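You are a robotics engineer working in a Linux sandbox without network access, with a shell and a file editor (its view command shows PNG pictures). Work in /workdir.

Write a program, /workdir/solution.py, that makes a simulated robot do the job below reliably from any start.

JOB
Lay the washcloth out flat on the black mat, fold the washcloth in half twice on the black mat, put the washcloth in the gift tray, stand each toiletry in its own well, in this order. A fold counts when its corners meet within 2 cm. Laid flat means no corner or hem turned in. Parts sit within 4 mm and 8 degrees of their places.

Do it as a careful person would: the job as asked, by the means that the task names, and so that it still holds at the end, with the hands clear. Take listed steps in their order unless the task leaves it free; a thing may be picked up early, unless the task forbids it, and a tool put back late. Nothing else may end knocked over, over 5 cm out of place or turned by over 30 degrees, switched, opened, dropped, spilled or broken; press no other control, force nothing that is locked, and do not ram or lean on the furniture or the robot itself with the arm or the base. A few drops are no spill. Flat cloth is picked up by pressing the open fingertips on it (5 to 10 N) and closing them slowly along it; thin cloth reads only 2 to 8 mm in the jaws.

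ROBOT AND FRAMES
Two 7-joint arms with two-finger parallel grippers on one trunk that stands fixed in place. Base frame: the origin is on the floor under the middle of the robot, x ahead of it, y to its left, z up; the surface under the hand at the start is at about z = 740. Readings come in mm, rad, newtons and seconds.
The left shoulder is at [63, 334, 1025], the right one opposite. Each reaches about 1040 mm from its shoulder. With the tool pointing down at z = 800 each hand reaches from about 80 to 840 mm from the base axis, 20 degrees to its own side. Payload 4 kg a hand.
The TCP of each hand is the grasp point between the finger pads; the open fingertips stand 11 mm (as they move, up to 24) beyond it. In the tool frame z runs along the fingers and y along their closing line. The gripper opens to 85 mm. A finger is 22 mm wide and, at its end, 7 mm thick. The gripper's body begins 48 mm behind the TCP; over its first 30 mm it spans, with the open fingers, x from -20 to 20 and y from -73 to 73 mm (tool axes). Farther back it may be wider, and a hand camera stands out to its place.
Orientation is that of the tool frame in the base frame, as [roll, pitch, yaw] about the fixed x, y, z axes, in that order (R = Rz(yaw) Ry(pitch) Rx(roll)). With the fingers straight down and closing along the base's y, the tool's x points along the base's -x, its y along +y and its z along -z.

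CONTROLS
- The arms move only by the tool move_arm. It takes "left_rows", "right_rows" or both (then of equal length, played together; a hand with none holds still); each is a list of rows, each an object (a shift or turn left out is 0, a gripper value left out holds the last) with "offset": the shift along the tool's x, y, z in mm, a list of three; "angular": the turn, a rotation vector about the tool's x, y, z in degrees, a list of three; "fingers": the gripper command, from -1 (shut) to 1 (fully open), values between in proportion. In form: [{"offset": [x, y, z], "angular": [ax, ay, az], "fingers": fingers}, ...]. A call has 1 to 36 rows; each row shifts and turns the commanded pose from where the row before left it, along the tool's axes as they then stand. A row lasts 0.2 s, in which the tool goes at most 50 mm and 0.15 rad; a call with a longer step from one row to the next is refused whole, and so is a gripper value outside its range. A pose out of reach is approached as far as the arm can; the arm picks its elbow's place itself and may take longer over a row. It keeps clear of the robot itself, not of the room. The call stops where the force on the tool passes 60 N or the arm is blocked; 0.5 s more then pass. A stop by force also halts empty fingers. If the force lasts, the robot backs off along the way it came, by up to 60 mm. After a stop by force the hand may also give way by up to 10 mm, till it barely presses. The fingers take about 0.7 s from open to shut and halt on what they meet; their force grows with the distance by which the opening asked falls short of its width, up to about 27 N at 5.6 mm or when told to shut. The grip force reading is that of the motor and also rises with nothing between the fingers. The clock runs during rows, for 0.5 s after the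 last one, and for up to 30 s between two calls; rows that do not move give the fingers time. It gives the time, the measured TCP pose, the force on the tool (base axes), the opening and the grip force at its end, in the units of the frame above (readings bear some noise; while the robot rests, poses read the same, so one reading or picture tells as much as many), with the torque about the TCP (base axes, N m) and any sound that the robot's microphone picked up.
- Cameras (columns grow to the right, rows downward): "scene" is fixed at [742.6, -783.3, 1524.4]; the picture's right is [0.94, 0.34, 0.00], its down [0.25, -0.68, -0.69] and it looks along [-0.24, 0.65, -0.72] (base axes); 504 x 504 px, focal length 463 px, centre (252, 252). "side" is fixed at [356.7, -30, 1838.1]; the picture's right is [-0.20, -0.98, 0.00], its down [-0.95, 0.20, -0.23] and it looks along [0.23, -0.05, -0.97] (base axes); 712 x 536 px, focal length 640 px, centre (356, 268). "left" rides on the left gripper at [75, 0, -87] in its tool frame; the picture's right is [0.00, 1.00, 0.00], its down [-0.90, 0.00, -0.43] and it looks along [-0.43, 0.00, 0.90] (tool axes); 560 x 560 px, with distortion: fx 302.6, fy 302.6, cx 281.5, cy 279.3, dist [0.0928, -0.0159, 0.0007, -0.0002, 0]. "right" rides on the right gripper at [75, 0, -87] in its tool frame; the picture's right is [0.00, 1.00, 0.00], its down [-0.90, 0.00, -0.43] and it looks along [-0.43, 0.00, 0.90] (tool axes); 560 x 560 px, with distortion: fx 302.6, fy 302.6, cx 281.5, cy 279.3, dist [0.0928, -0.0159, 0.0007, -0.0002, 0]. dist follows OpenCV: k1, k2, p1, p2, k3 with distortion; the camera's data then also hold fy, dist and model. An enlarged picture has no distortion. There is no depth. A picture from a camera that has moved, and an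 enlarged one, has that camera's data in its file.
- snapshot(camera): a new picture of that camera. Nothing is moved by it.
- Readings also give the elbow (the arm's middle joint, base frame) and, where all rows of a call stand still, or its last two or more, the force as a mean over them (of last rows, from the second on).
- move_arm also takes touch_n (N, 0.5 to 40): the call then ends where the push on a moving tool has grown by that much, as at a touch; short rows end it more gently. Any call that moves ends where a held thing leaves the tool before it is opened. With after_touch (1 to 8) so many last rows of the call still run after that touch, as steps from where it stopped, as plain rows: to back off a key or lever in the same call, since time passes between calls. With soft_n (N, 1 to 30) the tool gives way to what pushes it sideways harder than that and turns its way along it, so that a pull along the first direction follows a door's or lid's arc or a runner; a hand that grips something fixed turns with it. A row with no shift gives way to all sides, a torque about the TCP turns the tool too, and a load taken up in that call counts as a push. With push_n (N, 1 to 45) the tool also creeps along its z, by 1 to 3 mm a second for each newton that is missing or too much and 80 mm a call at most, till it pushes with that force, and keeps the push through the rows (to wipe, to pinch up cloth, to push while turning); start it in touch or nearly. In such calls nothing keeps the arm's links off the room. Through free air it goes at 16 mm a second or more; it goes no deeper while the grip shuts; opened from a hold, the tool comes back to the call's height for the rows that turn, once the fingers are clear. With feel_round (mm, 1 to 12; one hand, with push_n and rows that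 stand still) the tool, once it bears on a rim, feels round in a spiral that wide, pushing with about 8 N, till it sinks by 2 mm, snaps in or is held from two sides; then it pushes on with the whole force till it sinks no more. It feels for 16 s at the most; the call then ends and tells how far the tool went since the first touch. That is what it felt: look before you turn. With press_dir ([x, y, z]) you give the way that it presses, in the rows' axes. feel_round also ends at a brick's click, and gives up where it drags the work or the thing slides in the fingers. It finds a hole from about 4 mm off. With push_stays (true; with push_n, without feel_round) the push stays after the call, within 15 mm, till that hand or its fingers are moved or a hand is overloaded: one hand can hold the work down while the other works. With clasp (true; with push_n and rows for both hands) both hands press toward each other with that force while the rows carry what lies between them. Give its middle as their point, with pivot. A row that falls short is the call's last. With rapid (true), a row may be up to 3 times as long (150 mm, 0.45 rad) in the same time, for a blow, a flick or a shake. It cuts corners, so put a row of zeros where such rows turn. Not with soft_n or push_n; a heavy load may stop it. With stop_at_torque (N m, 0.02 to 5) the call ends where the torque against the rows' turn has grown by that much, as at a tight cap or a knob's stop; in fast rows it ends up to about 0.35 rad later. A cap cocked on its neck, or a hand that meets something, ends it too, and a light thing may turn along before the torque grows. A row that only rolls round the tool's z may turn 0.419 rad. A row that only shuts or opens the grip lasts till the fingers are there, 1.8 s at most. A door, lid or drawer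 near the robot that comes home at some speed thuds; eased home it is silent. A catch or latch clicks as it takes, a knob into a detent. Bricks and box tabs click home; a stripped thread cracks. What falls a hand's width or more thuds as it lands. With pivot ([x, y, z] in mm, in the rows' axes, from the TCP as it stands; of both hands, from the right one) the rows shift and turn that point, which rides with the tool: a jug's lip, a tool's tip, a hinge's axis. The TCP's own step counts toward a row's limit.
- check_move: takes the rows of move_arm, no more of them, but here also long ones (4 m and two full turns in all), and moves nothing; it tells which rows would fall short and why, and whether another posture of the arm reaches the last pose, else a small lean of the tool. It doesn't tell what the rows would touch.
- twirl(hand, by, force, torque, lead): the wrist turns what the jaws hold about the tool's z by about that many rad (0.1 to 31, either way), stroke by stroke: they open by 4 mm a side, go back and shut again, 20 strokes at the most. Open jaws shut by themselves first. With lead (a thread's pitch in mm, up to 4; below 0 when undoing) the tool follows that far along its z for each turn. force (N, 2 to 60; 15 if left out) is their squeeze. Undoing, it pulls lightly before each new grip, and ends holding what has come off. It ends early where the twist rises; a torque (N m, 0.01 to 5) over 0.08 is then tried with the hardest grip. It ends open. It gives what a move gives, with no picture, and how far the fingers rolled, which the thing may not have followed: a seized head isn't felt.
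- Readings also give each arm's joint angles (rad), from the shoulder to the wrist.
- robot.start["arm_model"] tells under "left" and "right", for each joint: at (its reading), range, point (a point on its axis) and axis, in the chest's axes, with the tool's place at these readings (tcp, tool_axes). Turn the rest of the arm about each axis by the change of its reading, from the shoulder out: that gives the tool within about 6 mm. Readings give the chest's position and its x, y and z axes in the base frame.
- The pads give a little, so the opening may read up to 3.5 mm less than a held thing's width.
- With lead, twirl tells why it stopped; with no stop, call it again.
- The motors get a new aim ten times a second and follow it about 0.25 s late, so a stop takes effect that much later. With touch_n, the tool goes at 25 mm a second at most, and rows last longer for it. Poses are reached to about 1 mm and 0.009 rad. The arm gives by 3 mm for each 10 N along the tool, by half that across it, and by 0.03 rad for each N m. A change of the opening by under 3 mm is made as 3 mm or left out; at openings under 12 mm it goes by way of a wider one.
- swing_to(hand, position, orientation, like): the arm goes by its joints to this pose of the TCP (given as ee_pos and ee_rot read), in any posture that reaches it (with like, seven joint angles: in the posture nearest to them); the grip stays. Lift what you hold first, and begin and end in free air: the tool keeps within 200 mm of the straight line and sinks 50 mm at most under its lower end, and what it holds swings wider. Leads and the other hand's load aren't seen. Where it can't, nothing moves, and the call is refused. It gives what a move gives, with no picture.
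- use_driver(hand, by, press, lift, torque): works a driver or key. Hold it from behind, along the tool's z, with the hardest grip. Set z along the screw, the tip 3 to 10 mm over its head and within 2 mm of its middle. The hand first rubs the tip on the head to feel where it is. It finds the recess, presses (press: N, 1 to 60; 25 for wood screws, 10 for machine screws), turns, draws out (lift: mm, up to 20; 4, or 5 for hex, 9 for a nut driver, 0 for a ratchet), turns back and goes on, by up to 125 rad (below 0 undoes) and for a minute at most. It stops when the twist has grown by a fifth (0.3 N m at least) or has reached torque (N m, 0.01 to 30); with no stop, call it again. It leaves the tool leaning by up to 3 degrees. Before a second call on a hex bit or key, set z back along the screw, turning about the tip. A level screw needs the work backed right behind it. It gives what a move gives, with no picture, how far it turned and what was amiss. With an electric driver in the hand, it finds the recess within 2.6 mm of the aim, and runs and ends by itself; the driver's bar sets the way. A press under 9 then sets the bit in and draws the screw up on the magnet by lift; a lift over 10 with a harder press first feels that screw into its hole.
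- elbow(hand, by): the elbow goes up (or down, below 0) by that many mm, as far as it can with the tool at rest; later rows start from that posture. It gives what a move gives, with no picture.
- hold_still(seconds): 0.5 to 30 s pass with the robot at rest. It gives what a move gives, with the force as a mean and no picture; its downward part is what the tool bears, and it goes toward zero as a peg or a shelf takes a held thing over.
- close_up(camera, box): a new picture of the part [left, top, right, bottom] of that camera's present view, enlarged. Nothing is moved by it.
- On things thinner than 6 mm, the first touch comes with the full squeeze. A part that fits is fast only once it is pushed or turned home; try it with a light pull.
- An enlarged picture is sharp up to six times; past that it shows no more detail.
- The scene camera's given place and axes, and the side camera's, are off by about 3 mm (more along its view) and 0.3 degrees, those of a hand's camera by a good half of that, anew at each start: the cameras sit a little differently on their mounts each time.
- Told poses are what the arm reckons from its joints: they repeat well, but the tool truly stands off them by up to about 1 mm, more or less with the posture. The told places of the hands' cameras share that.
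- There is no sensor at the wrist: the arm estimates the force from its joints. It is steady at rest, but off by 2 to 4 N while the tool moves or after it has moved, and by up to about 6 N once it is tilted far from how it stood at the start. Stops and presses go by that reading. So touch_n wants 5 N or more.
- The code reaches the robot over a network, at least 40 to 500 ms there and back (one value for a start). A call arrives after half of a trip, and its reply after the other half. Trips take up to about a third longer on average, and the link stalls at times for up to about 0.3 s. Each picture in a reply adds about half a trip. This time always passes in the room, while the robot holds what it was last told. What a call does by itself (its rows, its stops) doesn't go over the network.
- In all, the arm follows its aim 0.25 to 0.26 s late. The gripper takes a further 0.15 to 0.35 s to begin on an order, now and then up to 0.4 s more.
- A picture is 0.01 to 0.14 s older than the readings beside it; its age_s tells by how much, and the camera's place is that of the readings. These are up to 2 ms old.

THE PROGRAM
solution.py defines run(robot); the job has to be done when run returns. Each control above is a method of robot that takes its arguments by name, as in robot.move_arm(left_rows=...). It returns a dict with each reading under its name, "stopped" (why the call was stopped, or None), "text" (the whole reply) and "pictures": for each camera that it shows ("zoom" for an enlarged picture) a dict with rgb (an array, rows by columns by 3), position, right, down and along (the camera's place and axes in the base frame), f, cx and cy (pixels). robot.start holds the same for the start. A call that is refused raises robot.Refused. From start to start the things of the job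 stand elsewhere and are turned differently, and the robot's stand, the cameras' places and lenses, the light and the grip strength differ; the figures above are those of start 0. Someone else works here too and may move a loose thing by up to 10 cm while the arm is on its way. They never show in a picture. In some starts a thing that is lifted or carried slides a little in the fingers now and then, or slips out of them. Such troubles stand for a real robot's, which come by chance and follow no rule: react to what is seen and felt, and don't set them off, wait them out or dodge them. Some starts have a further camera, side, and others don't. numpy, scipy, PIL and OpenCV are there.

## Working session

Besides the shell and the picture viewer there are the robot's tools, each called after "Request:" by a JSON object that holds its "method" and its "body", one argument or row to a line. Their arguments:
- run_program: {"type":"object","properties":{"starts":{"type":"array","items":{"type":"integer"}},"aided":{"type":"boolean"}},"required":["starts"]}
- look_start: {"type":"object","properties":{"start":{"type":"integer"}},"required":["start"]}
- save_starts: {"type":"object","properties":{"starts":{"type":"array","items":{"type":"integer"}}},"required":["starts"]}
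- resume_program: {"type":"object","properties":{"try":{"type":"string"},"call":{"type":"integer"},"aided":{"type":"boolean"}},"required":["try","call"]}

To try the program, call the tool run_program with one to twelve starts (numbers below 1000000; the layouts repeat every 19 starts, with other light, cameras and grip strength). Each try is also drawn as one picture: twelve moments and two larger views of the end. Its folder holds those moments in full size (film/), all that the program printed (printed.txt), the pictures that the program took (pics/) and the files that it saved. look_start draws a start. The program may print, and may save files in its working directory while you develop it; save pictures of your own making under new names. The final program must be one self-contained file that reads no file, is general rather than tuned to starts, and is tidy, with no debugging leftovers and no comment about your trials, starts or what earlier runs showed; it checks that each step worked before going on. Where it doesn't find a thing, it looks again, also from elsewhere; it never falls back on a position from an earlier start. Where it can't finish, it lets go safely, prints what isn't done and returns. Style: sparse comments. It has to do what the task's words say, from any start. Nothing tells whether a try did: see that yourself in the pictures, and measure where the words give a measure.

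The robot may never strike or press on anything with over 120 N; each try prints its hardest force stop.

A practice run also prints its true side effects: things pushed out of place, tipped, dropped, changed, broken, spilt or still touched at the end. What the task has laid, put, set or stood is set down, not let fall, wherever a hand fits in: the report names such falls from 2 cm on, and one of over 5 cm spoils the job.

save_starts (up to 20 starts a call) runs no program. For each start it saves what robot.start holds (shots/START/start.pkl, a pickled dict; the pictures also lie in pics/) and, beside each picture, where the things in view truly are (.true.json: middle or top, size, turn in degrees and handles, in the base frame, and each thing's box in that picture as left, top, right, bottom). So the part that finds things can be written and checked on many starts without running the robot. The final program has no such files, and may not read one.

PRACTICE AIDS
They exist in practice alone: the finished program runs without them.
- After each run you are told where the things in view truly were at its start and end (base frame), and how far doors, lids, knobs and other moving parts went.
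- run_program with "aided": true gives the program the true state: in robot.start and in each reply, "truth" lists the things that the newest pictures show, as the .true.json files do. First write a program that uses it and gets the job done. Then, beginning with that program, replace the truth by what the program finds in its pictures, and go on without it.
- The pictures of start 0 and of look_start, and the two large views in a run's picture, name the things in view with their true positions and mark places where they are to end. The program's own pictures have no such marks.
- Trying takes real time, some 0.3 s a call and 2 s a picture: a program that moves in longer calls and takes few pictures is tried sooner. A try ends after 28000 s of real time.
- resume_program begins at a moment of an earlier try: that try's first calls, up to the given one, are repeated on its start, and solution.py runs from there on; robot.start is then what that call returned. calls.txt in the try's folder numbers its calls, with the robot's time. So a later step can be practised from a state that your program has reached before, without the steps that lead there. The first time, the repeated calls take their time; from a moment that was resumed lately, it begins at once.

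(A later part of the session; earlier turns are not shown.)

View /workdir/dev/v.png

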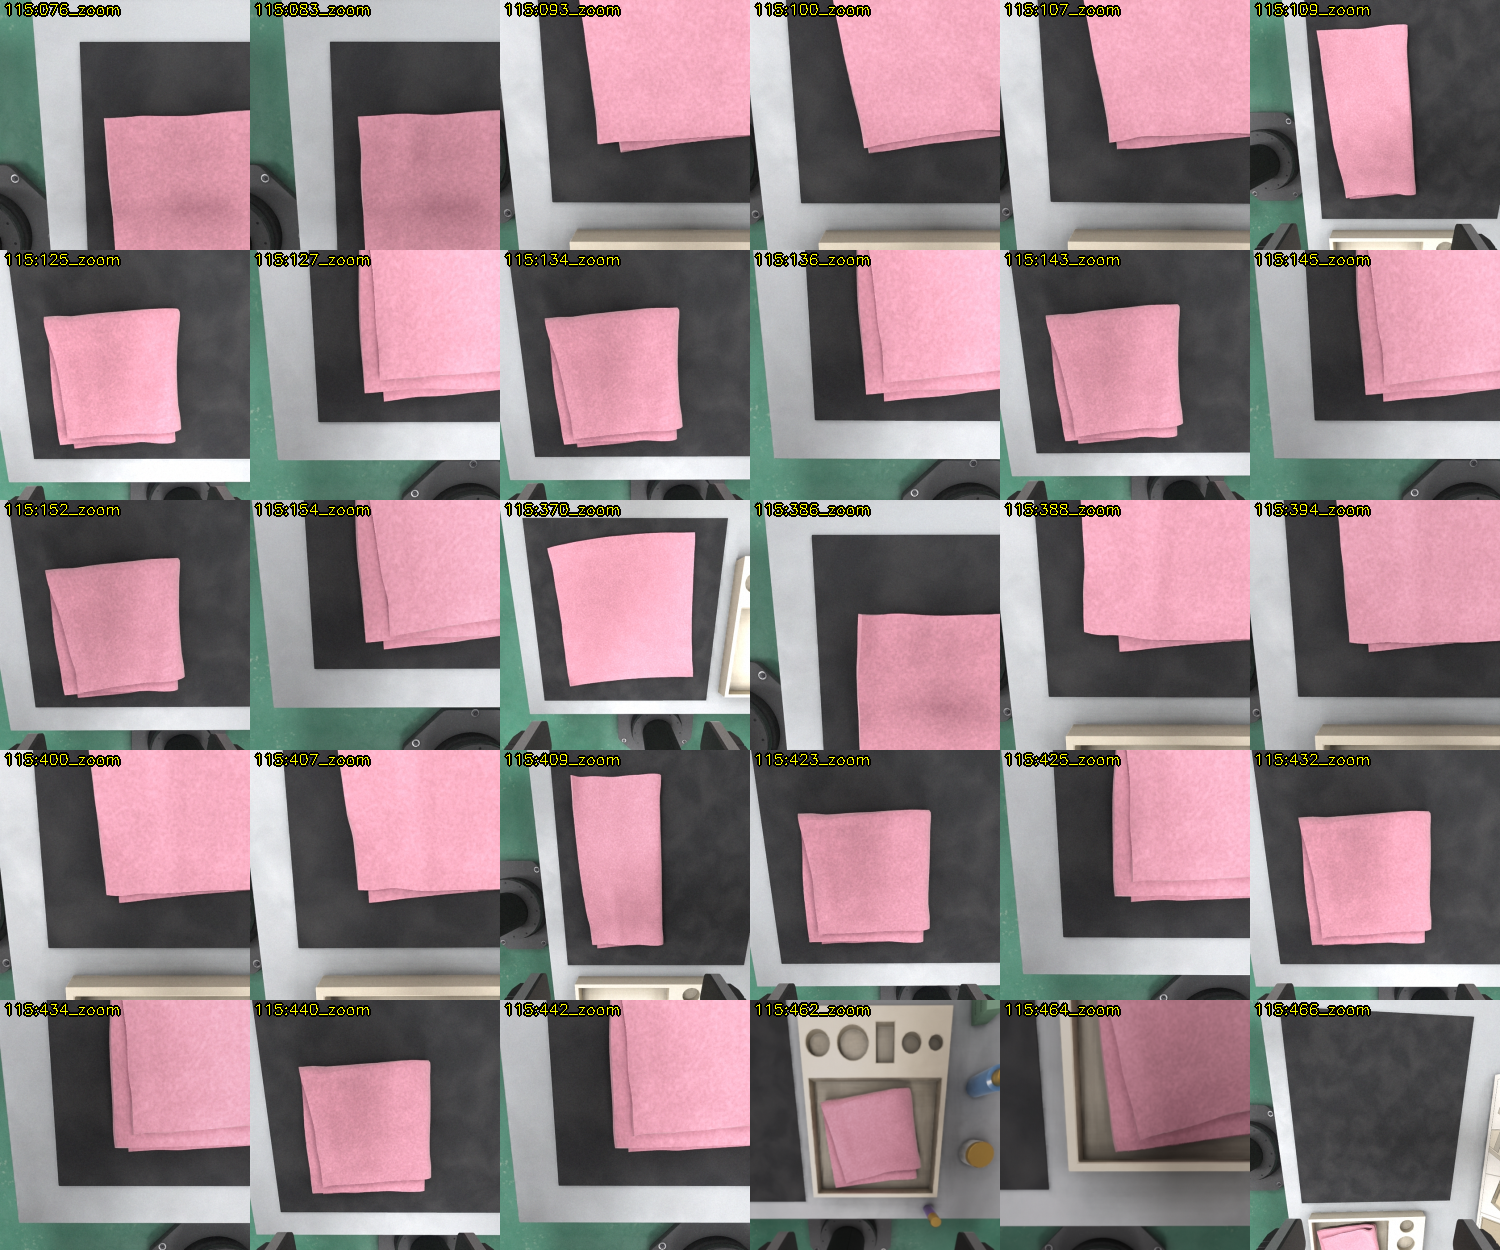

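```bash
cd /workdir && a=$(grep -n "^def vantage\|    def vantage" solution.py | cut -d: -f1); b=$(grep -n "handling the cloth" solution.py | cut -d: -f1); sed -n "$((a+12)),$((a+430))p" solution.py
```

```text
        return max(choices, key=lambda choice: choice[0])[1:]


# ---------------------------------------------------------------- seeing the cloth

MAT = vec(360, 380)
MAT_TOP = TABLE + 2
CLOTH = 280.0
CLOTH_TOP = MAT_TOP + 3.5


def chroma(rgb):
    """Log ratios of red and of blue to green."""
    c = np.log(rgb.astype(np.float32) + 4)
    return c[..., 0] - c[..., 1], c[..., 2] - c[..., 1]


def largest(mask):
    labels, n = ndimage.label(mask)
    return labels == 1 + np.argmax(np.bincount(labels.ravel())[1:]) if n else mask


def border(mask):
    found = cv2.findContours(mask.astype(np.uint8), cv2.RETR_EXTERNAL, cv2.CHAIN_APPROX_NONE)[0]
    return max(found, key=cv2.contourArea)[:, 0].astype(float)


def area(outline):
    return cv2.contourArea(outline[:, :2].astype(np.float32), oriented=True)


def balanced(view, blur=0.8):
    """The picture, smoothed, with the colour cast of its grey parts taken out."""
    rgb = cv2.GaussianBlur(view.rgb.astype(np.float32), (0, 0), blur)
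    red, blue = chroma(rgb)
    grey = (np.abs(red) < 0.14) & (np.abs(blue) < 0.18) & (rgb.max(2) < 240) & (rgb[..., 1] > 30)
    if grey.sum() > 500:
        rgb *= np.exp(-vec(np.median(red[grey]), 0, np.median(blue[grey]))).astype(np.float32)
    return rgb


def pink_mask(view):
    rgb = balanced(view)
    red, blue = chroma(rgb)
    excess = rgb[..., 0] - rgb[..., 1]
    core = largest(ndimage.binary_opening((red > 0.18) & (blue > -0.03) & (blue < 0.75 * red) & (excess > 20)))
    if core.sum() < 150:
        return None
    pale = (rgb[..., 0] > 190) & (excess > 16) & (blue > 0.015)
    mask = (excess > 0.42 * np.median(excess[core])) & (red > 0.12) & (blue > -0.14) | pale
    return ndimage.binary_fill_holes(ndimage.binary_propagation(core & mask, mask=mask))


def cloth_outline(view, z):
    """The cloth's outline on the plane at height z: anticlockwise, a point for each millimetre."""
    mask = pink_mask(view)
    if mask is None:
        return None
    line = view.on_plane(ndimage.gaussian_filter1d(border(mask), 1.0, axis=0, mode='wrap'), z)
    line = line if area(line) > 0 else line[::-1]
    line = np.vstack([line, line[:1]])
    run = np.r_[0, np.cumsum(np.linalg.norm(np.diff(line, axis=0), axis=1))]
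    if not 100 < run[-1] < 4000:
        return None
    return np.column_stack([np.interp(np.arange(int(run[-1])), run, line[:, k]) for k in range(3)])


def middle(outline):
    m = cv2.moments(outline[:, :2].astype(np.float32))
    return vec(m['m10'] / m['m00'], m['m01'] / m['m00'], outline[0, 2])


class Corner:
    """A sharp, roughly square tip of an outline."""

    def __init__(self, outline, index):
        self.score = 0.0
        sides, anchors, self.lengths = [], [], []
        for way in (1, -1):
            run = outline[(index + way * np.arange(260)) % len(outline)]
            anchor = run[4:17].mean(0)
            side = unit(run[11:17].mean(0) - run[4:10].mean(0))
            chords = run[8:] - run[:-8]
            bent = chords[4:] @ side < 0.8 * np.linalg.norm(chords[4:], axis=1)
            self.lengths.append(8 + (np.argmax(bent) if bent.any() else len(bent)))
            sides.append(side)
            anchors.append(anchor)
        self.sides = sides
        self.angle = np.degrees(np.arccos(np.clip(sides[0] @ sides[1], -1, 1)))
        self.inward = unit(sides[0] + sides[1])
        along = np.linalg.lstsq(np.column_stack([sides[0], -sides[1]]), anchors[1] - anchors[0], rcond=None)[0]
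        self.point = anchors[0] + along[0] * sides[0]
        half = np.radians(self.angle / 2)
        self.radius = norm(self.point - outline[index]) * np.sin(half) / max(1 - np.sin(half), 0.05)


def bends(outline, span, least):
    ahead, behind = np.roll(outline, -span, 0) - outline, outline - np.roll(outline, span, 0)
    bend = np.degrees(np.arctan2(np.cross(behind, ahead)[:, 2], (ahead * behind).sum(1)))
    return np.flatnonzero((bend > least) & (bend == ndimage.maximum_filter1d(bend, 3 * span, mode='wrap')))


def sharp_corners(outline):
    found = [Corner(outline, i) for i in bends(outline, 7, 45)]
    return [c for c in found if 55 < c.angle < 112 and c.radius < 6.5]


def meet(origins, directions):
    """The point nearest to several rays, and by how much they miss it."""
    across = [np.eye(3) - np.outer(d, d) for d in map(unit, directions)]
    point = np.linalg.solve(sum(across), sum(A @ o for A, o in zip(across, origins)))
    return point, max(norm(A @ (point - o)) for A, o in zip(across, origins))


def lying_corners(views, z):
    """Corners seen from two places, with their true heights, the most open first."""
    outlines = [cloth_outline(view, z) for view in views]
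    if any(outline is None for outline in outlines):
        return []
    first, second = map(sharp_corners, outlines)
    found = []
    for a in first:
        for b in second:
            if norm(a.point - b.point) < 12 and a.inward @ b.inward > 0.9:
                origins = [view.origin for view in views]
                point, miss = meet(origins, [a.point - origins[0], b.point - origins[1]])
                if miss < 2.5:
                    best = max(a, b, key=lambda c: min(c.lengths))
                    best.height = point[2] - z
                    best.point = at(point, z)
                    best.score = (min(70, *best.lengths) + 0.1 * min(100, max(best.lengths))
                                  - 4 * max(0, abs(best.height) - 4) - 1.5 * max(0, abs(a.angle + b.angle - 180) / 2 - 8)
                                  - 6 * max(0, (a.radius + b.radius) / 2 - 3.5))
                    found.append(best)
    return sorted(found, key=lambda c: -c.score)


def box_round(points):
    """The centre, the two sides and the turn (within 45 degrees) of the smallest rectangle round the points."""
    centre, sides, yaw = cv2.minAreaRect(points[:, :2].astype(np.float32))
    if abs(wrap(yaw, 180)) > 45:
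        sides = sides[::-1]
    return vec(*centre, points[0, 2]), vec(*sides), wrap(yaw, 90)


def mat_box(view):
    """The rectangle round the dark patch that the cloth lies on."""
    rgb = balanced(view, 1.2)
    red, blue = chroma(rgb)
    clear = np.broadcast_to(np.arange(len(rgb))[:, None] < view.centre[1] + 0.12 * view.focal[1], red.shape)
    grey = (np.abs(red) < 0.2) & (np.abs(blue) < 0.22) & clear
    level = cv2.threshold(np.uint8(16 * np.sqrt(rgb[..., 1][grey])), 0, 255, cv2.THRESH_OTSU)[0]
    dark = grey & (16 * np.sqrt(rgb[..., 1]) < level)
    cloth = pink_mask(view)
    if cloth is not None:
        dark |= ndimage.binary_dilation(cloth, iterations=3) & clear
    patch = largest(ndimage.binary_opening(ndimage.binary_fill_holes(dark), iterations=4))
    patch &= grey
    if patch.sum() < 2000:
        return None
    return box_round(view.on_plane(cv2.convexHull(np.argwhere(patch)[:, ::-1].astype(np.int32))[:, 0], MAT_TOP))


def flat_corners(outline):
    """The four corners, from the far left one anticlockwise, if the outline is that of the cloth lying flat."""
    centre, sides, yaw = box_round(outline)
    if np.abs(sides - CLOTH).max() > 18:
        return None
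    tips = [int(np.argmax(outline @ toward(yaw + a))) for a in (45, 135, 225, 315)]
    points = outline[tips]
    spans = np.linalg.norm(points - np.roll(points, 1, 0), axis=1)
    diagonals = np.linalg.norm(points[:2] - points[2:], axis=1) / np.sqrt(2)
    if area(outline) < 0.92 * CLOTH ** 2 or spans.min() < CLOTH - 32 or diagonals.min() < CLOTH - 19:
        return None
    corners = [Corner(outline, tip) for tip in tips]
    for corner, point in zip(corners, points):
        corner.inward = unit(centre - point)
        corner.point = point
    return corners


def outer_corner(outline, way):
    """The corner, toward `way`, of a square that just takes in the tips of all layers there."""
    axes = np.array([toward(way - 45), toward(way + 45)])
    tip = outline[np.argmax(outline @ toward(way))]
    near = outline[np.linalg.norm(outline - tip, axis=1) < 35]
    return tip + ((near - tip) @ axes.T).max(0) @ axes


def jutting_tip(outline, outer, direction):
    """The point of the outline near `outer` that lies farthest in this direction."""
    beyond = np.maximum(np.linalg.norm(outline - outer, axis=1) - 30, 0)
    return outline[np.argmax(outline @ unit(direction) - beyond)]


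def extent(*points):
    """The greatest distance between any two of the points, seen from above."""
    return spatial.distance.pdist(np.array(points)[:, :2]).max()


def top_corner(view, outer, way):
    """The top layer's corner: the innermost place near `outer` from which two edges run off squarely."""
    half = 150
    steps = np.arange(-half, half + 1) / 2
    grid = outer - toward(way) * 40 + steps[:, None, None] * toward(way - 45) + steps[:, None] * toward(way + 45)
    light = np.log(view.sample(view.rgb.astype(np.float32).mean(2), grid) + 10)
    light = np.clip(light - np.median(light[half - 40:half, half - 40:half]), -0.4, 0.4)

    def edges(image):
        slope = ndimage.gaussian_filter(image, (1.5, 3), (1, 0)) - ndimage.gaussian_filter(image, (6, 3), (1, 0))
        return slope / (1.5 * np.median(np.abs(slope[half - 70:half, half - 70:half])) + 1e-5)

    def rays(image, slant):
        M = cv2.getRotationMatrix2D((half, half), slant, 1)
        turned = cv2.warpAffine(image, M, image.shape, borderMode=cv2.BORDER_REPLICATE)
        run = ndimage.uniform_filter1d(np.clip(edges(turned), -5, 5), 49, 1, origin=24)
        return cv2.warpAffine(np.abs(run), M, image.shape, flags=cv2.INTER_LINEAR | cv2.WARP_INVERSE_MAP)

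    def crest(image, i, j):
        profile = np.abs(edges(image)[i - 1:i + 24, j - 20:j - 8].mean(1))
        peaks = (profile == ndimage.maximum_filter1d(profile, 9)) & (profile > 3)
        return i - 1 + np.argmax(peaks) if peaks.any() else i + 4

    first, second = (np.max([rays(image, slant) for slant in range(-24, 25, 3)], 0) for image in (light, light.T))
    found = half - 30 + np.argwhere(np.minimum(first, second.T)[half - 30:half + 75, half - 30:half + 75] > 3.1)
    if not len(found):
        return None
    i, j = found[np.argmin(found.sum(1))]
    return grid[crest(light, i, j), crest(light.T, j, i)]


def looks_folded(outline):
    sides = box_round(outline)[1]
    return sides.min() < 0.65 * CLOTH and area(outline) > 0.83 * sides.prod()


def well_inside(outline, way, depth=32):
    """The point that lies farthest toward `way` among those well within the outline."""
    contour = outline[::3, :2].astype(np.float32)
    grid = np.array(list(itertools.product(*(np.arange(low, high, 6.0) for low, high in zip(contour.min(0), contour.max(0))))))
    depths = np.array([cv2.pointPolygonTest(contour, tuple(map(float, point)), True) for point in grid])
    deep = grid[depths >= min(depth, depths.max())]
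    return at(deep[np.argmax(deep @ toward(way)[:2])], CLOTH_TOP)


def blunt_corners(outline, known):
    """The outline's other tips: folds, and corners that are crumpled or lie on each other."""
    found = []
    for index in bends(outline, 22, 40):
        tip = Corner(outline, index)
        tip.point = outline[index]
        tip.inward = unit(outline[index - 60] + outline[(index + 60) % len(outline)] - 2 * tip.point)
        if all(norm(tip.point - corner.point) > 25 for corner in known):
            found.append(tip)
    return found


def side_pairs(outline, corners):
    """Pairs of corners that a straight side joins, with a merit: over 100 where it is a whole edge."""
    place = {c: np.argmin(np.linalg.norm(outline - c.point, axis=1)) for c in corners}
    pairs = []
    for a, b in itertools.permutations(corners, 2):
        run, chord = (place[b] - place[a]) % len(outline), b.point - a.point
        if (CLOTH - 50 < run < CLOTH + 40 and 185 < norm(chord) < CLOTH + 10 and min(a.score, b.score) > 42
                and min(a.sides[0] @ unit(chord), -b.sides[1] @ unit(chord)) > 0.5):
            pairs.append((100 + min(a.score, b.score) + 0.2 * norm(chord) - 0.3 * abs(run - CLOTH), a, b))
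        elif 175 < norm(chord) < CLOTH + 30 and run < 1.12 * norm(chord):
            pairs.append((0.5 * (a.score + b.score) - 0.2 * abs(run - CLOTH + 10), a, b))
    return sorted(pairs, key=lambda pair: -pair[0])


# ---------------------------------------------------------------- seeing the tray

TRAY = vec(270, 210)
TRAY_TOP = TABLE + 36
TRAY_FLOOR = TABLE + 6
WELL_FLOOR = TABLE + 18
WELL_ROW = 91.7
COMPARTMENT = -40.0
WELLS = {'toner bottle': (79.9, 17), 'cream jar': (30.9, 22), 'soap carton': (-14.2, (25, 13)),
         'serum bottle': (-51.3, 13.5), 'balm stick': (-85.3, 10)}


def ring(size, z, x=0.0, y=0.0, pitch=3.0):
    """Points round a level circle (a radius) or rectangle (two half sides), and their outward normals."""
    if np.isscalar(size):
        normals = np.array([toward(a) for a in np.linspace(0, 360, max(24, int(6.3 * size / pitch)), endpoint=False)])
        return normals * size + vec(x, y, z), normals
    points, normals = [], []
    for a in (0, 90, 180, 270):
        out, along = toward(a) * at(size, 0), toward(a + 90) * at(size, 0)
        for s in np.linspace(-1, 1, int(2 * norm(along) / pitch) + 2):
            points.append(out + s * along)
            normals.append(toward(a))
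    return np.array(points) + vec(x, y, z), np.array(normals)


def tray_edges():
    """The edges of the tray's top face in the tray's own frame, with normals that point off that face."""
    holes = [ring((88, 97), TRAY_TOP, COMPARTMENT, pitch=6)]
    holes += [ring(size, TRAY_TOP - 1, WELL_ROW, y) for y, size in WELLS.values()]
    points, normals = ring(TRAY / 2, TRAY_TOP, pitch=6)
    return np.vstack([points] + [p for p, _ in holes]), np.vstack([normals] + [-n for _, n in holes])


class Site:
    """Where a thing with known edges is. The edges' normals point from their light side to the dark."""

    EDGES = NORMALS = None

    def __init__(self, x, y, yaw):
        self.centre, self.yaw, self.R = vec(x, y, 0), yaw, turn(UP, yaw)

    def spot(self, x, y, z):
        return self.centre + self.R @ vec(x, y, z)

    def local(self, points):
        return (points - self.centre) @ self.R

    def edges(self):
        return self.centre + self.EDGES @ self.R.T, self.NORMALS @ self.R.T

    def moved(self, x, y, yaw):
        return type(self)(self.centre[0] + x, self.centre[1] + y, self.yaw + yaw)


class Tray(Site):
    EDGES, NORMALS = tray_edges()


class Mat(Site):
    EDGES, NORMALS = ring(MAT / 2, MAT_TOP, pitch=6) * vec(1, -1)[:, None, None]


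def search_tray(view, near, reach):
    """The best match for the tray's edges within `reach` of the tray `near`."""
    cell, half = 2.5, 70
    steps = np.arange(-half - int(reach / cell), half + int(reach / cell) + 1) * cell
    grid = near.centre + np.stack(np.broadcast_arrays(steps[:, None], steps, TRAY_TOP), -1)
    light = np.log(view.sample(cv2.GaussianBlur(view.rgb[..., 1].astype(np.float32), (0, 0), 1), grid) + 10)
    slope = np.dstack([ndimage.gaussian_filter(light, 1, order) for order in ((1, 0), (0, 1))])
    slope *= view.inside(view.project(grid), 10)[..., None] / (np.linalg.norm(slope, axis=2, keepdims=True) + 0.02)
    found = []
    for yaw in near.yaw + np.arange(-36, 37, 2):
        points, normals = Tray(0, 0, yaw).edges()
        pattern = np.zeros((2 * half + 1, 2 * half + 1, 2), np.float32)
        np.add.at(pattern, tuple(np.round(points[:, :2].T / cell).astype(int) + half), -normals[:, :2])
        match = cv2.matchTemplate(slope, pattern, cv2.TM_CCORR)
        i, j = np.unravel_index(match.argmax(), match.shape)
        found.append((match.max(), *grid[i + half, j + half, :2], yaw))
    return Tray(*max(found)[1:])


def trace_edges(view, site, shown, reach):
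    """Which of the shown edge points have an edge in the picture within `reach`, and its pixels."""
    points, normals = site.edges()
    wall = ((view.origin - points) * normals).sum(1) / (view.origin[2] - TRAY_TOP) * (TRAY_TOP - TABLE)
    grazed = (wall > 0) & (wall < reach + 1) & (points[:, 2] == TRAY_TOP)
    index = np.flatnonzero(shown & ~grazed & view.inside(view.project(points), 10))
    if not len(index):
        return index, np.zeros((0, 2)), 0.0
    offsets = np.arange(-reach - 2, reach + 2, 0.1)
    lines = points[index, None] + offsets[:, None] * normals[index, None]
    light = view.sample(cv2.GaussianBlur(view.rgb[..., 1].astype(np.float32), (0, 0), 0.8), lines)
    fall = -ndimage.gaussian_filter1d(light, 4, order=1)
    best = 20 + fall[:, 20:-20].argmax(1)
    rows = np.arange(len(index))
    good = (light[rows, best - 18] > 1.05 * light[rows, best + 18] + 2) & (np.abs(offsets[best]) < reach - 0.2)
    return index[good], view.project(lines[rows, best])[good], good.mean()


def edge_errors(view, site, index, pixels):
    points, normals = (part[index] for part in site.edges())
    return ((view.on_plane(pixels, points[:, 2:]) - points) * normals).sum(1)


def fit_site(view, site, shown, off=5):
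    """The site moved onto its edges in the picture, or None if too few of them are there."""
    for reach in (off, 2.5):
        index, pixels, share = trace_edges(view, site, shown, reach)
        if len(index) < 40:
            return None
        fit = optimize.least_squares(lambda v: np.r_[edge_errors(view, site.moved(*v), index, pixels), 0.1 * v],
                                     np.zeros(3), loss='soft_l1', f_scale=0.3)
        site = site.moved(*fit.x)
    return site if share * np.mean(np.abs(fit.fun) < 1.5) > 0.5 else None


def mount_error(sightings):
    """How the camera sits off its told place, from views of a site taken with the hand turned several ways."""
    traces = [trace_edges(view, site, shown, 3)[:2] for view, site, shown in sightings]
    site = sightings[0][1]

    def misses(v):
        return np.concatenate([edge_errors(view.adjusted(v[3:]), site.moved(*v[:3]), *trace)
                               for (view, _, _), trace in zip(sightings, traces)])

    def errors(v):
        # The views cannot tell a roll of the camera from a turn of the site, so the roll is held back hardest.
        miss = misses(v)
        return np.r_[miss / (1 + (miss / 0.6) ** 2) ** 0.25, v[3:] * vec(0.5, 0.5, 0.5, 6, 6, 25)]

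    best = optimize.least_squares(errors, np.zeros(9)).x
    return best[3:] if np.median(np.abs(misses(best))) < 0.4 and norm(best[3:6]) < 10 and norm(best[6:]) < 1 else None


def colour_cast(view, tray):
    """The chroma of the grey table beside the tray."""
    places = [[tray.spot(x, y, TABLE) for x in range(-120, 180, 10)] for y in range(-240, -130, 10)]
    return np.median(chroma(view.sample(cv2.blur(view.rgb.astype(np.float32), (5, 5)), places)), (1, 2))


# ---------------------------------------------------------------- seeing the toiletries

# Hue and its tolerance in degrees, and the least strength, in the plane of `chroma`.
COLOURS = {'gold': (-78, 25, 0.3), 'orange': (-31, 21, 0.22), 'blue': (136, 25, 0.11),
           'purple': (66, 22, 0.14), 'green': (-144, 25, 0.14)}
# The parts from the foot up: colour, radius or half sides, bottom, top.
PARTS = {'toner bottle': (('blue', 16, 0, 72), ('gold', 10.3, 72, 90)),
```

```bash
cd /workdir && a=$(grep -n "^def vantage\|    def vantage" solution.py | cut -d: -f1); b=$(grep -n "handling the cloth" solution.py | cut -d: -f1); sed -n "$((a+431)),${b}p" solution.py; grep -n "#" solution.py
```

```text
         'cream jar': (('white', 21, 0, 28), ('gold', 20.3, 28, 40)),
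         'soap carton': (('green', (12, 24), 0, 50),),
         'serum bottle': (('orange', 12.5, 0, 52), ('gold', 7.5, 52, 76)),
         'balm stick': (('purple', 9, 0, 41), ('gold', 8.7, 41, 62))}


class Colours(dict):
    """For each colour, how much each pixel of a view has it, from 0 to 1; under 'white', the log brightness."""

    def __init__(self, view, cast):
        super().__init__()
        self.view = view
        rgb = cv2.GaussianBlur(view.rgb.astype(np.float32), (0, 0), 0.7)
        red, blue = chroma(rgb)
        tint = np.clip((255 - rgb.min(2)) / 40, 0, 1)
        gain = 1 + 1.5 * (rgb.max(2) > 247) * (red < -0.02)  # overexposed greens and blues turn pale
        red, blue = gain * (red - tint * cast[0]), gain * (blue - tint * cast[1])
        hue, strength = np.degrees(np.arctan2(blue, red)), np.hypot(red, blue)
        hue += 12 * np.clip((rgb[..., 0] - 180) / 75, 0, 1) * (blue < -0.3)  # bright orange pales toward yellow
        for name, (wanted, tolerance, least) in COLOURS.items():
            self[name] = (np.clip((tolerance - np.abs(wrap(hue - wanted))) / 8 + 0.5, 0, 1)
                          * np.clip((strength / least - 1) * 1.7 + 0.5, 0, 1)).astype(np.float32)
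        self['white'] = np.log(rgb[..., 1] + 10)
        self['gold'][self.glare(rgb)] = 1

    def glare(self, rgb):
        """Small round patches where a cap mirrors a lamp."""
        bright = (rgb[..., 0] > max(215, 0.93 * rgb[..., 0].max())) & (rgb[..., 1] > 195)
        _, labels, stats, _ = cv2.connectedComponentsWithStats(np.uint8(bright), connectivity=4)
        extent = stats[:, 2:4].max(1)
        small = extent * (self.view.origin[2] - TABLE - 60) / self.view.focal[0] < 60
        return bright & (small & (stats[:, cv2.CC_STAT_AREA] > 0.25 * extent ** 2))[labels]


@functools.lru_cache(None)
def rims(size, low, high):
    return np.vstack([ring(size, z, pitch=3 if np.isscalar(size) else 99)[0] for z in (low, high)])


class Thing:
    """A toiletry: the middle of its foot, its axes with z from foot to top, and how much of it a well hides."""

    def __init__(self, name, foot, R, hidden=0.0):
        self.name, self.foot, self.R, self.hidden = name, foot, R, hidden
        self.parts = [(colour, size, max(low, hidden), high) for colour, size, low, high in PARTS[name]]
        self.main = next(part for part in self.parts if part[0] != 'white')
        self.height = self.parts[-1][3]
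        self.middle = self.point(self.height / 2)
        self.round = np.isscalar(self.main[1])
        self.size = np.r_[2 * np.broadcast_to(self.parts[0][1], 2), self.height]
        self.upright = R[2, 2] > 0.98
        self.score = self.quality = 0.0

    def point(self, height):
        return self.foot + self.R[:, 2] * height

    def moved(self, shift, rotation=np.eye(3)):
        """Shifted, and turned about its middle."""
        R = rotation @ self.R
        return Thing(self.name, self.middle + shift - R[:, 2] * self.height / 2, R, self.hidden)

    def resting(self, floor):
        return self.moved(UP * (floor - self.lowest()))

    def carried(self, before, after):
        """Where it is once the hand that holds it has gone from one pose to another."""
        rotation = after[1] @ before[1].T
        return Thing(self.name, after[0] + rotation @ (self.foot - before[0]), rotation @ self.R)

    def surface(self):
        rings = [ring(size, z, pitch=6)[0] for _, size, low, high in self.parts for z in np.linspace(low, high, 5)]
        return self.foot + np.vstack(rings) @ self.R.T

    def lowest(self):
        return self.foot[2] + min(np.vstack([rims(*part[1:]) for part in self.parts]) @ self.R[2])

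    def hulls(self, view):
        return [cv2.convexHull(view.project(self.foot + rims(*part[1:]) @ self.R.T).astype(np.float32))[:, 0]
                for part in self.parts]

    def match(self, colours):
        """How well the parts' outlines divide their colours from the rest of the picture, up to 1."""
        view = colours.view
        scale = view.focal[0] / max(60, (self.middle - view.origin) @ view.axes[2])
        offsets = np.maximum(vec(0.4, 0.9, 1.8, 3.5) * scale, vec(0.7, 1.2, 1.8, 2.5))
        total = 0.0
        for (colour, *_), hull in zip(self.parts, self.hulls(view)):
            sides = np.roll(hull, -1, 0) - hull
            lengths = np.linalg.norm(sides, axis=1) + 1e-6
            run = np.r_[0, np.cumsum(lengths)]
            marks = (np.arange(120) + 0.5) * run[-1] / 120
            k = np.searchsorted(run, marks) - 1
            along = sides[k] / lengths[k, None]
            points = hull[k] + along * (marks - run[k])[:, None]
            probes = np.float32(points + np.r_[-offsets, offsets][:, None, None] * along[:, ::-1] * (1, -1))
            values = cv2.remap(colours[colour], probes[..., 0], probes[..., 1], cv2.INTER_LINEAR,
                               borderMode=cv2.BORDER_REPLICATE)
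            steps = (values[:4] - values[4:]) * view.inside(points)
            total += np.minimum(2 * np.abs(steps[:2]), 0.3).mean() if colour == 'white' else steps.mean()
        return total / len(self.parts)

    def coverage(self, colours):
        """For each coloured part, how much more of its colour lies where it shows than just round it."""
        view = colours.view
        hulls = self.hulls(view)
        margin = int(np.ceil(3 * view.focal[0] / norm(self.middle - view.origin)))
        labels = np.zeros(view.rgb.shape[:2], np.uint8)
        from_top = (view.origin - self.point(self.parts[0][3])) @ self.R[:, 2] > 0
        for k in range(len(hulls))[::1 if from_top else -1]:
            cv2.fillConvexPoly(labels, np.int32(hulls[k] * 16), k + 1, shift=4)
        found = []
        for k, (colour, *_) in enumerate(self.parts):
            inside = labels == k + 1
            around = (cv2.dilate(np.uint8(inside), None, iterations=margin) > 0) & ~inside
            if colour != 'white':
                found.append(colours[colour][inside].mean() - colours[colour][around].mean() if around.any() else 0.0)
        return found


def fit_thing(thing, sights, shifts, turns=(), step=4.0, finest=0.12):
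    """Climbs to the pose that matches best, shifting along and turning about the given axes."""
    def score(candidate):
        return np.mean([candidate.match(colours) for colours in sights])

    def nudged(amounts):
        shift = sum((a * axis for a, axis in zip(amounts, shifts)), np.zeros(3))
        spin = sum((a * axis for a, axis in zip(amounts[len(shifts):], turns)), np.zeros(3))
        return thing.moved(shift, Rot.from_rotvec(spin / 28).as_matrix())

    turns = [axis for axis in turns if not (thing.round and abs(axis @ thing.R[:, 2]) > 0.95)]
    n = len(shifts) + len(turns)
    amounts = np.zeros(n)
    for size in (step, -step / 2):
        amounts = optimize.minimize(lambda v: -score(nudged(v)), amounts, method='Nelder-Mead', options={
            'initial_simplex': amounts + size * np.vstack([np.zeros(n), np.eye(n)]), 'xatol': finest, 'fatol': 1}).x
    best = nudged(amounts)
    best.score = score(best)
    best.quality = np.mean([best.coverage(colours) for colours in sights], 0).min()
    return best


def patches(colours, name):
    """The middles of the patches that have the main colour of this toiletry."""
    colour = next(part[0] for part in PARTS[name] if part[0] != 'white')
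    _, _, stats, middles = cv2.connectedComponentsWithStats(np.uint8(colours[colour] > 0.5))
    sizes = stats[:, cv2.CC_STAT_AREA] * ((colours.view.origin[2] - TABLE) / colours.view.focal[0]) ** 2
    return [middles[k] for k in np.argsort(-sizes) if k and 40 < sizes[k] < 12000][:16]


def attitudes(name):
    """The ways the toiletry can stand or lie."""
    yaws = [turn(UP, yaw) for yaw in range(0, 360, 15)]
    lying = [R @ turn((0, 1, 0), 90) for R in yaws]
    if np.isscalar(PARTS[name][0][1]):
        return [np.eye(3)] + lying + [turn((0, 1, 0), 180)] * (PARTS[name][0][0] == 'white')
    return yaws[:12] + lying[:12]


LEANS = [turn(UP, yaw) @ turn((0, 1, 0), tilt) for yaw in range(0, 360, 30) for tilt in (30, 60, 120)]


def search_thing(name, sights, ways, floors, turns=(UP,)):
    """Poses the toiletry may have, resting in one of `ways` at one of the heights `floors`, the best first."""
    guesses = []
    for R, floor in itertools.product(ways, floors):
        model = Thing(name, np.zeros(3), R).resting(floor)
        centre = model.point(np.mean(model.main[2:]))
        for colours in sights:
            if name not in colours:
                colours[name] = patches(colours, name)
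            for pixel in colours[name]:
                place = colours.view.on_plane(pixel, centre[2])
                behind = unit(at(place - colours.view.origin, 0)) * (14 if R[2, 2] < -0.5 else 0)
                thing = model.moved(place + behind - centre)
                guesses.append((np.mean([thing.match(c) for c in sights]), thing))
    guesses.sort(key=lambda guess: -guess[0])
    found = []
    for kind in (1, 0, -1):
        found += [fit_thing(thing, sights, np.eye(3)[:2 + (len(floors) > 1)], turns, finest=0.25)
                  for thing in [thing for _, thing in guesses if round(thing.R[2, 2]) == kind][:5]]
    return sorted(filter(convincing, found), key=lambda thing: -thing.score)


def convincing(thing):
    return thing.quality > (0.64 if thing.main is thing.parts[-1] and thing.R[2, 2] > -0.5 else 0.35)


def read_label(carton, sights):
    """The carton's pose, turned so that the longer line of its print is the upper one."""
    view = max((colours.view for colours in sights), key=lambda v: abs(unit(v.origin - carton.middle) @ carton.R[:, 0]))
    face = carton.middle + carton.R[:, 0] * np.sign((view.origin - carton.middle) @ carton.R[:, 0]) * carton.size[0] / 2
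    steps = np.arange(-21.5, 21.6, 0.25)
    readings = []
    for quarter in (0, 90):
        turned = carton.moved(0, turn(carton.R[:, 0], quarter))
        light = view.sample(view.rgb[..., 1].astype(np.float32),
                            face + steps[:, None, None] * turned.R[:, 2] + steps[:, None] * turned.R[:, 1])
        light = ndimage.gaussian_filter(light, (1.5, 3)) + 1
        ink = np.maximum(0.98 - light / ndimage.grey_closing(light, (33, 1)), 0)
        bands = ndimage.uniform_filter1d(ink, 20, 0)
        upper, lower = max(zip(bands[72:], bands), key=lambda lines: min(line.sum() for line in lines))
        lengths = [(line > 0.4 * line[40:-40].mean()).sum() for line in (upper, lower)]
        readings.append((min(upper.sum(), lower.sum()), quarter + 180 * (lengths[0] < lengths[1])))
    return carton.moved(0, turn(carton.R[:, 0], max(readings)[1]))


# ---------------------------------------------------------------- handling the cloth
23:# ---------------------------------------------------------------- geometry
167:# ---------------------------------------------------------------- pictures
220:# ---------------------------------------------------------------- the robot
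398:# ---------------------------------------------------------------- seeing the cloth
666:# ---------------------------------------------------------------- seeing the tray
793:        # The views cannot tell a roll of the camera from a turn of the site, so the roll is held back hardest.
807:# ---------------------------------------------------------------- seeing the toiletries
809:# Hue and its tolerance in degrees, and the least strength, in the plane of `chroma`.
812:# The parts from the foot up: colour, radius or half sides, bottom, top.
829:        gain = 1 + 1.5 * (rgb.max(2) > 247) * (red < -0.02)  # overexposed greens and blues turn pale
832:        hue += 12 * np.clip((rgb[..., 0] - 180) / 75, 0, 1) * (blue < -0.3)  # bright orange pales toward yellow
1020:# ---------------------------------------------------------------- handling the cloth
1394:    # The second fold pushes the inner sheet out to the left at one end; leading it a little evens that out.
1442:            # Pushing would raise a ruck, so a corner that went too far is pulled back from near the crease.
1518:        # The bottom corner may be hidden, but it lies a known length from each crease.
1539:# ---------------------------------------------------------------- handling the toiletries
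1994:# ---------------------------------------------------------------- the job
```

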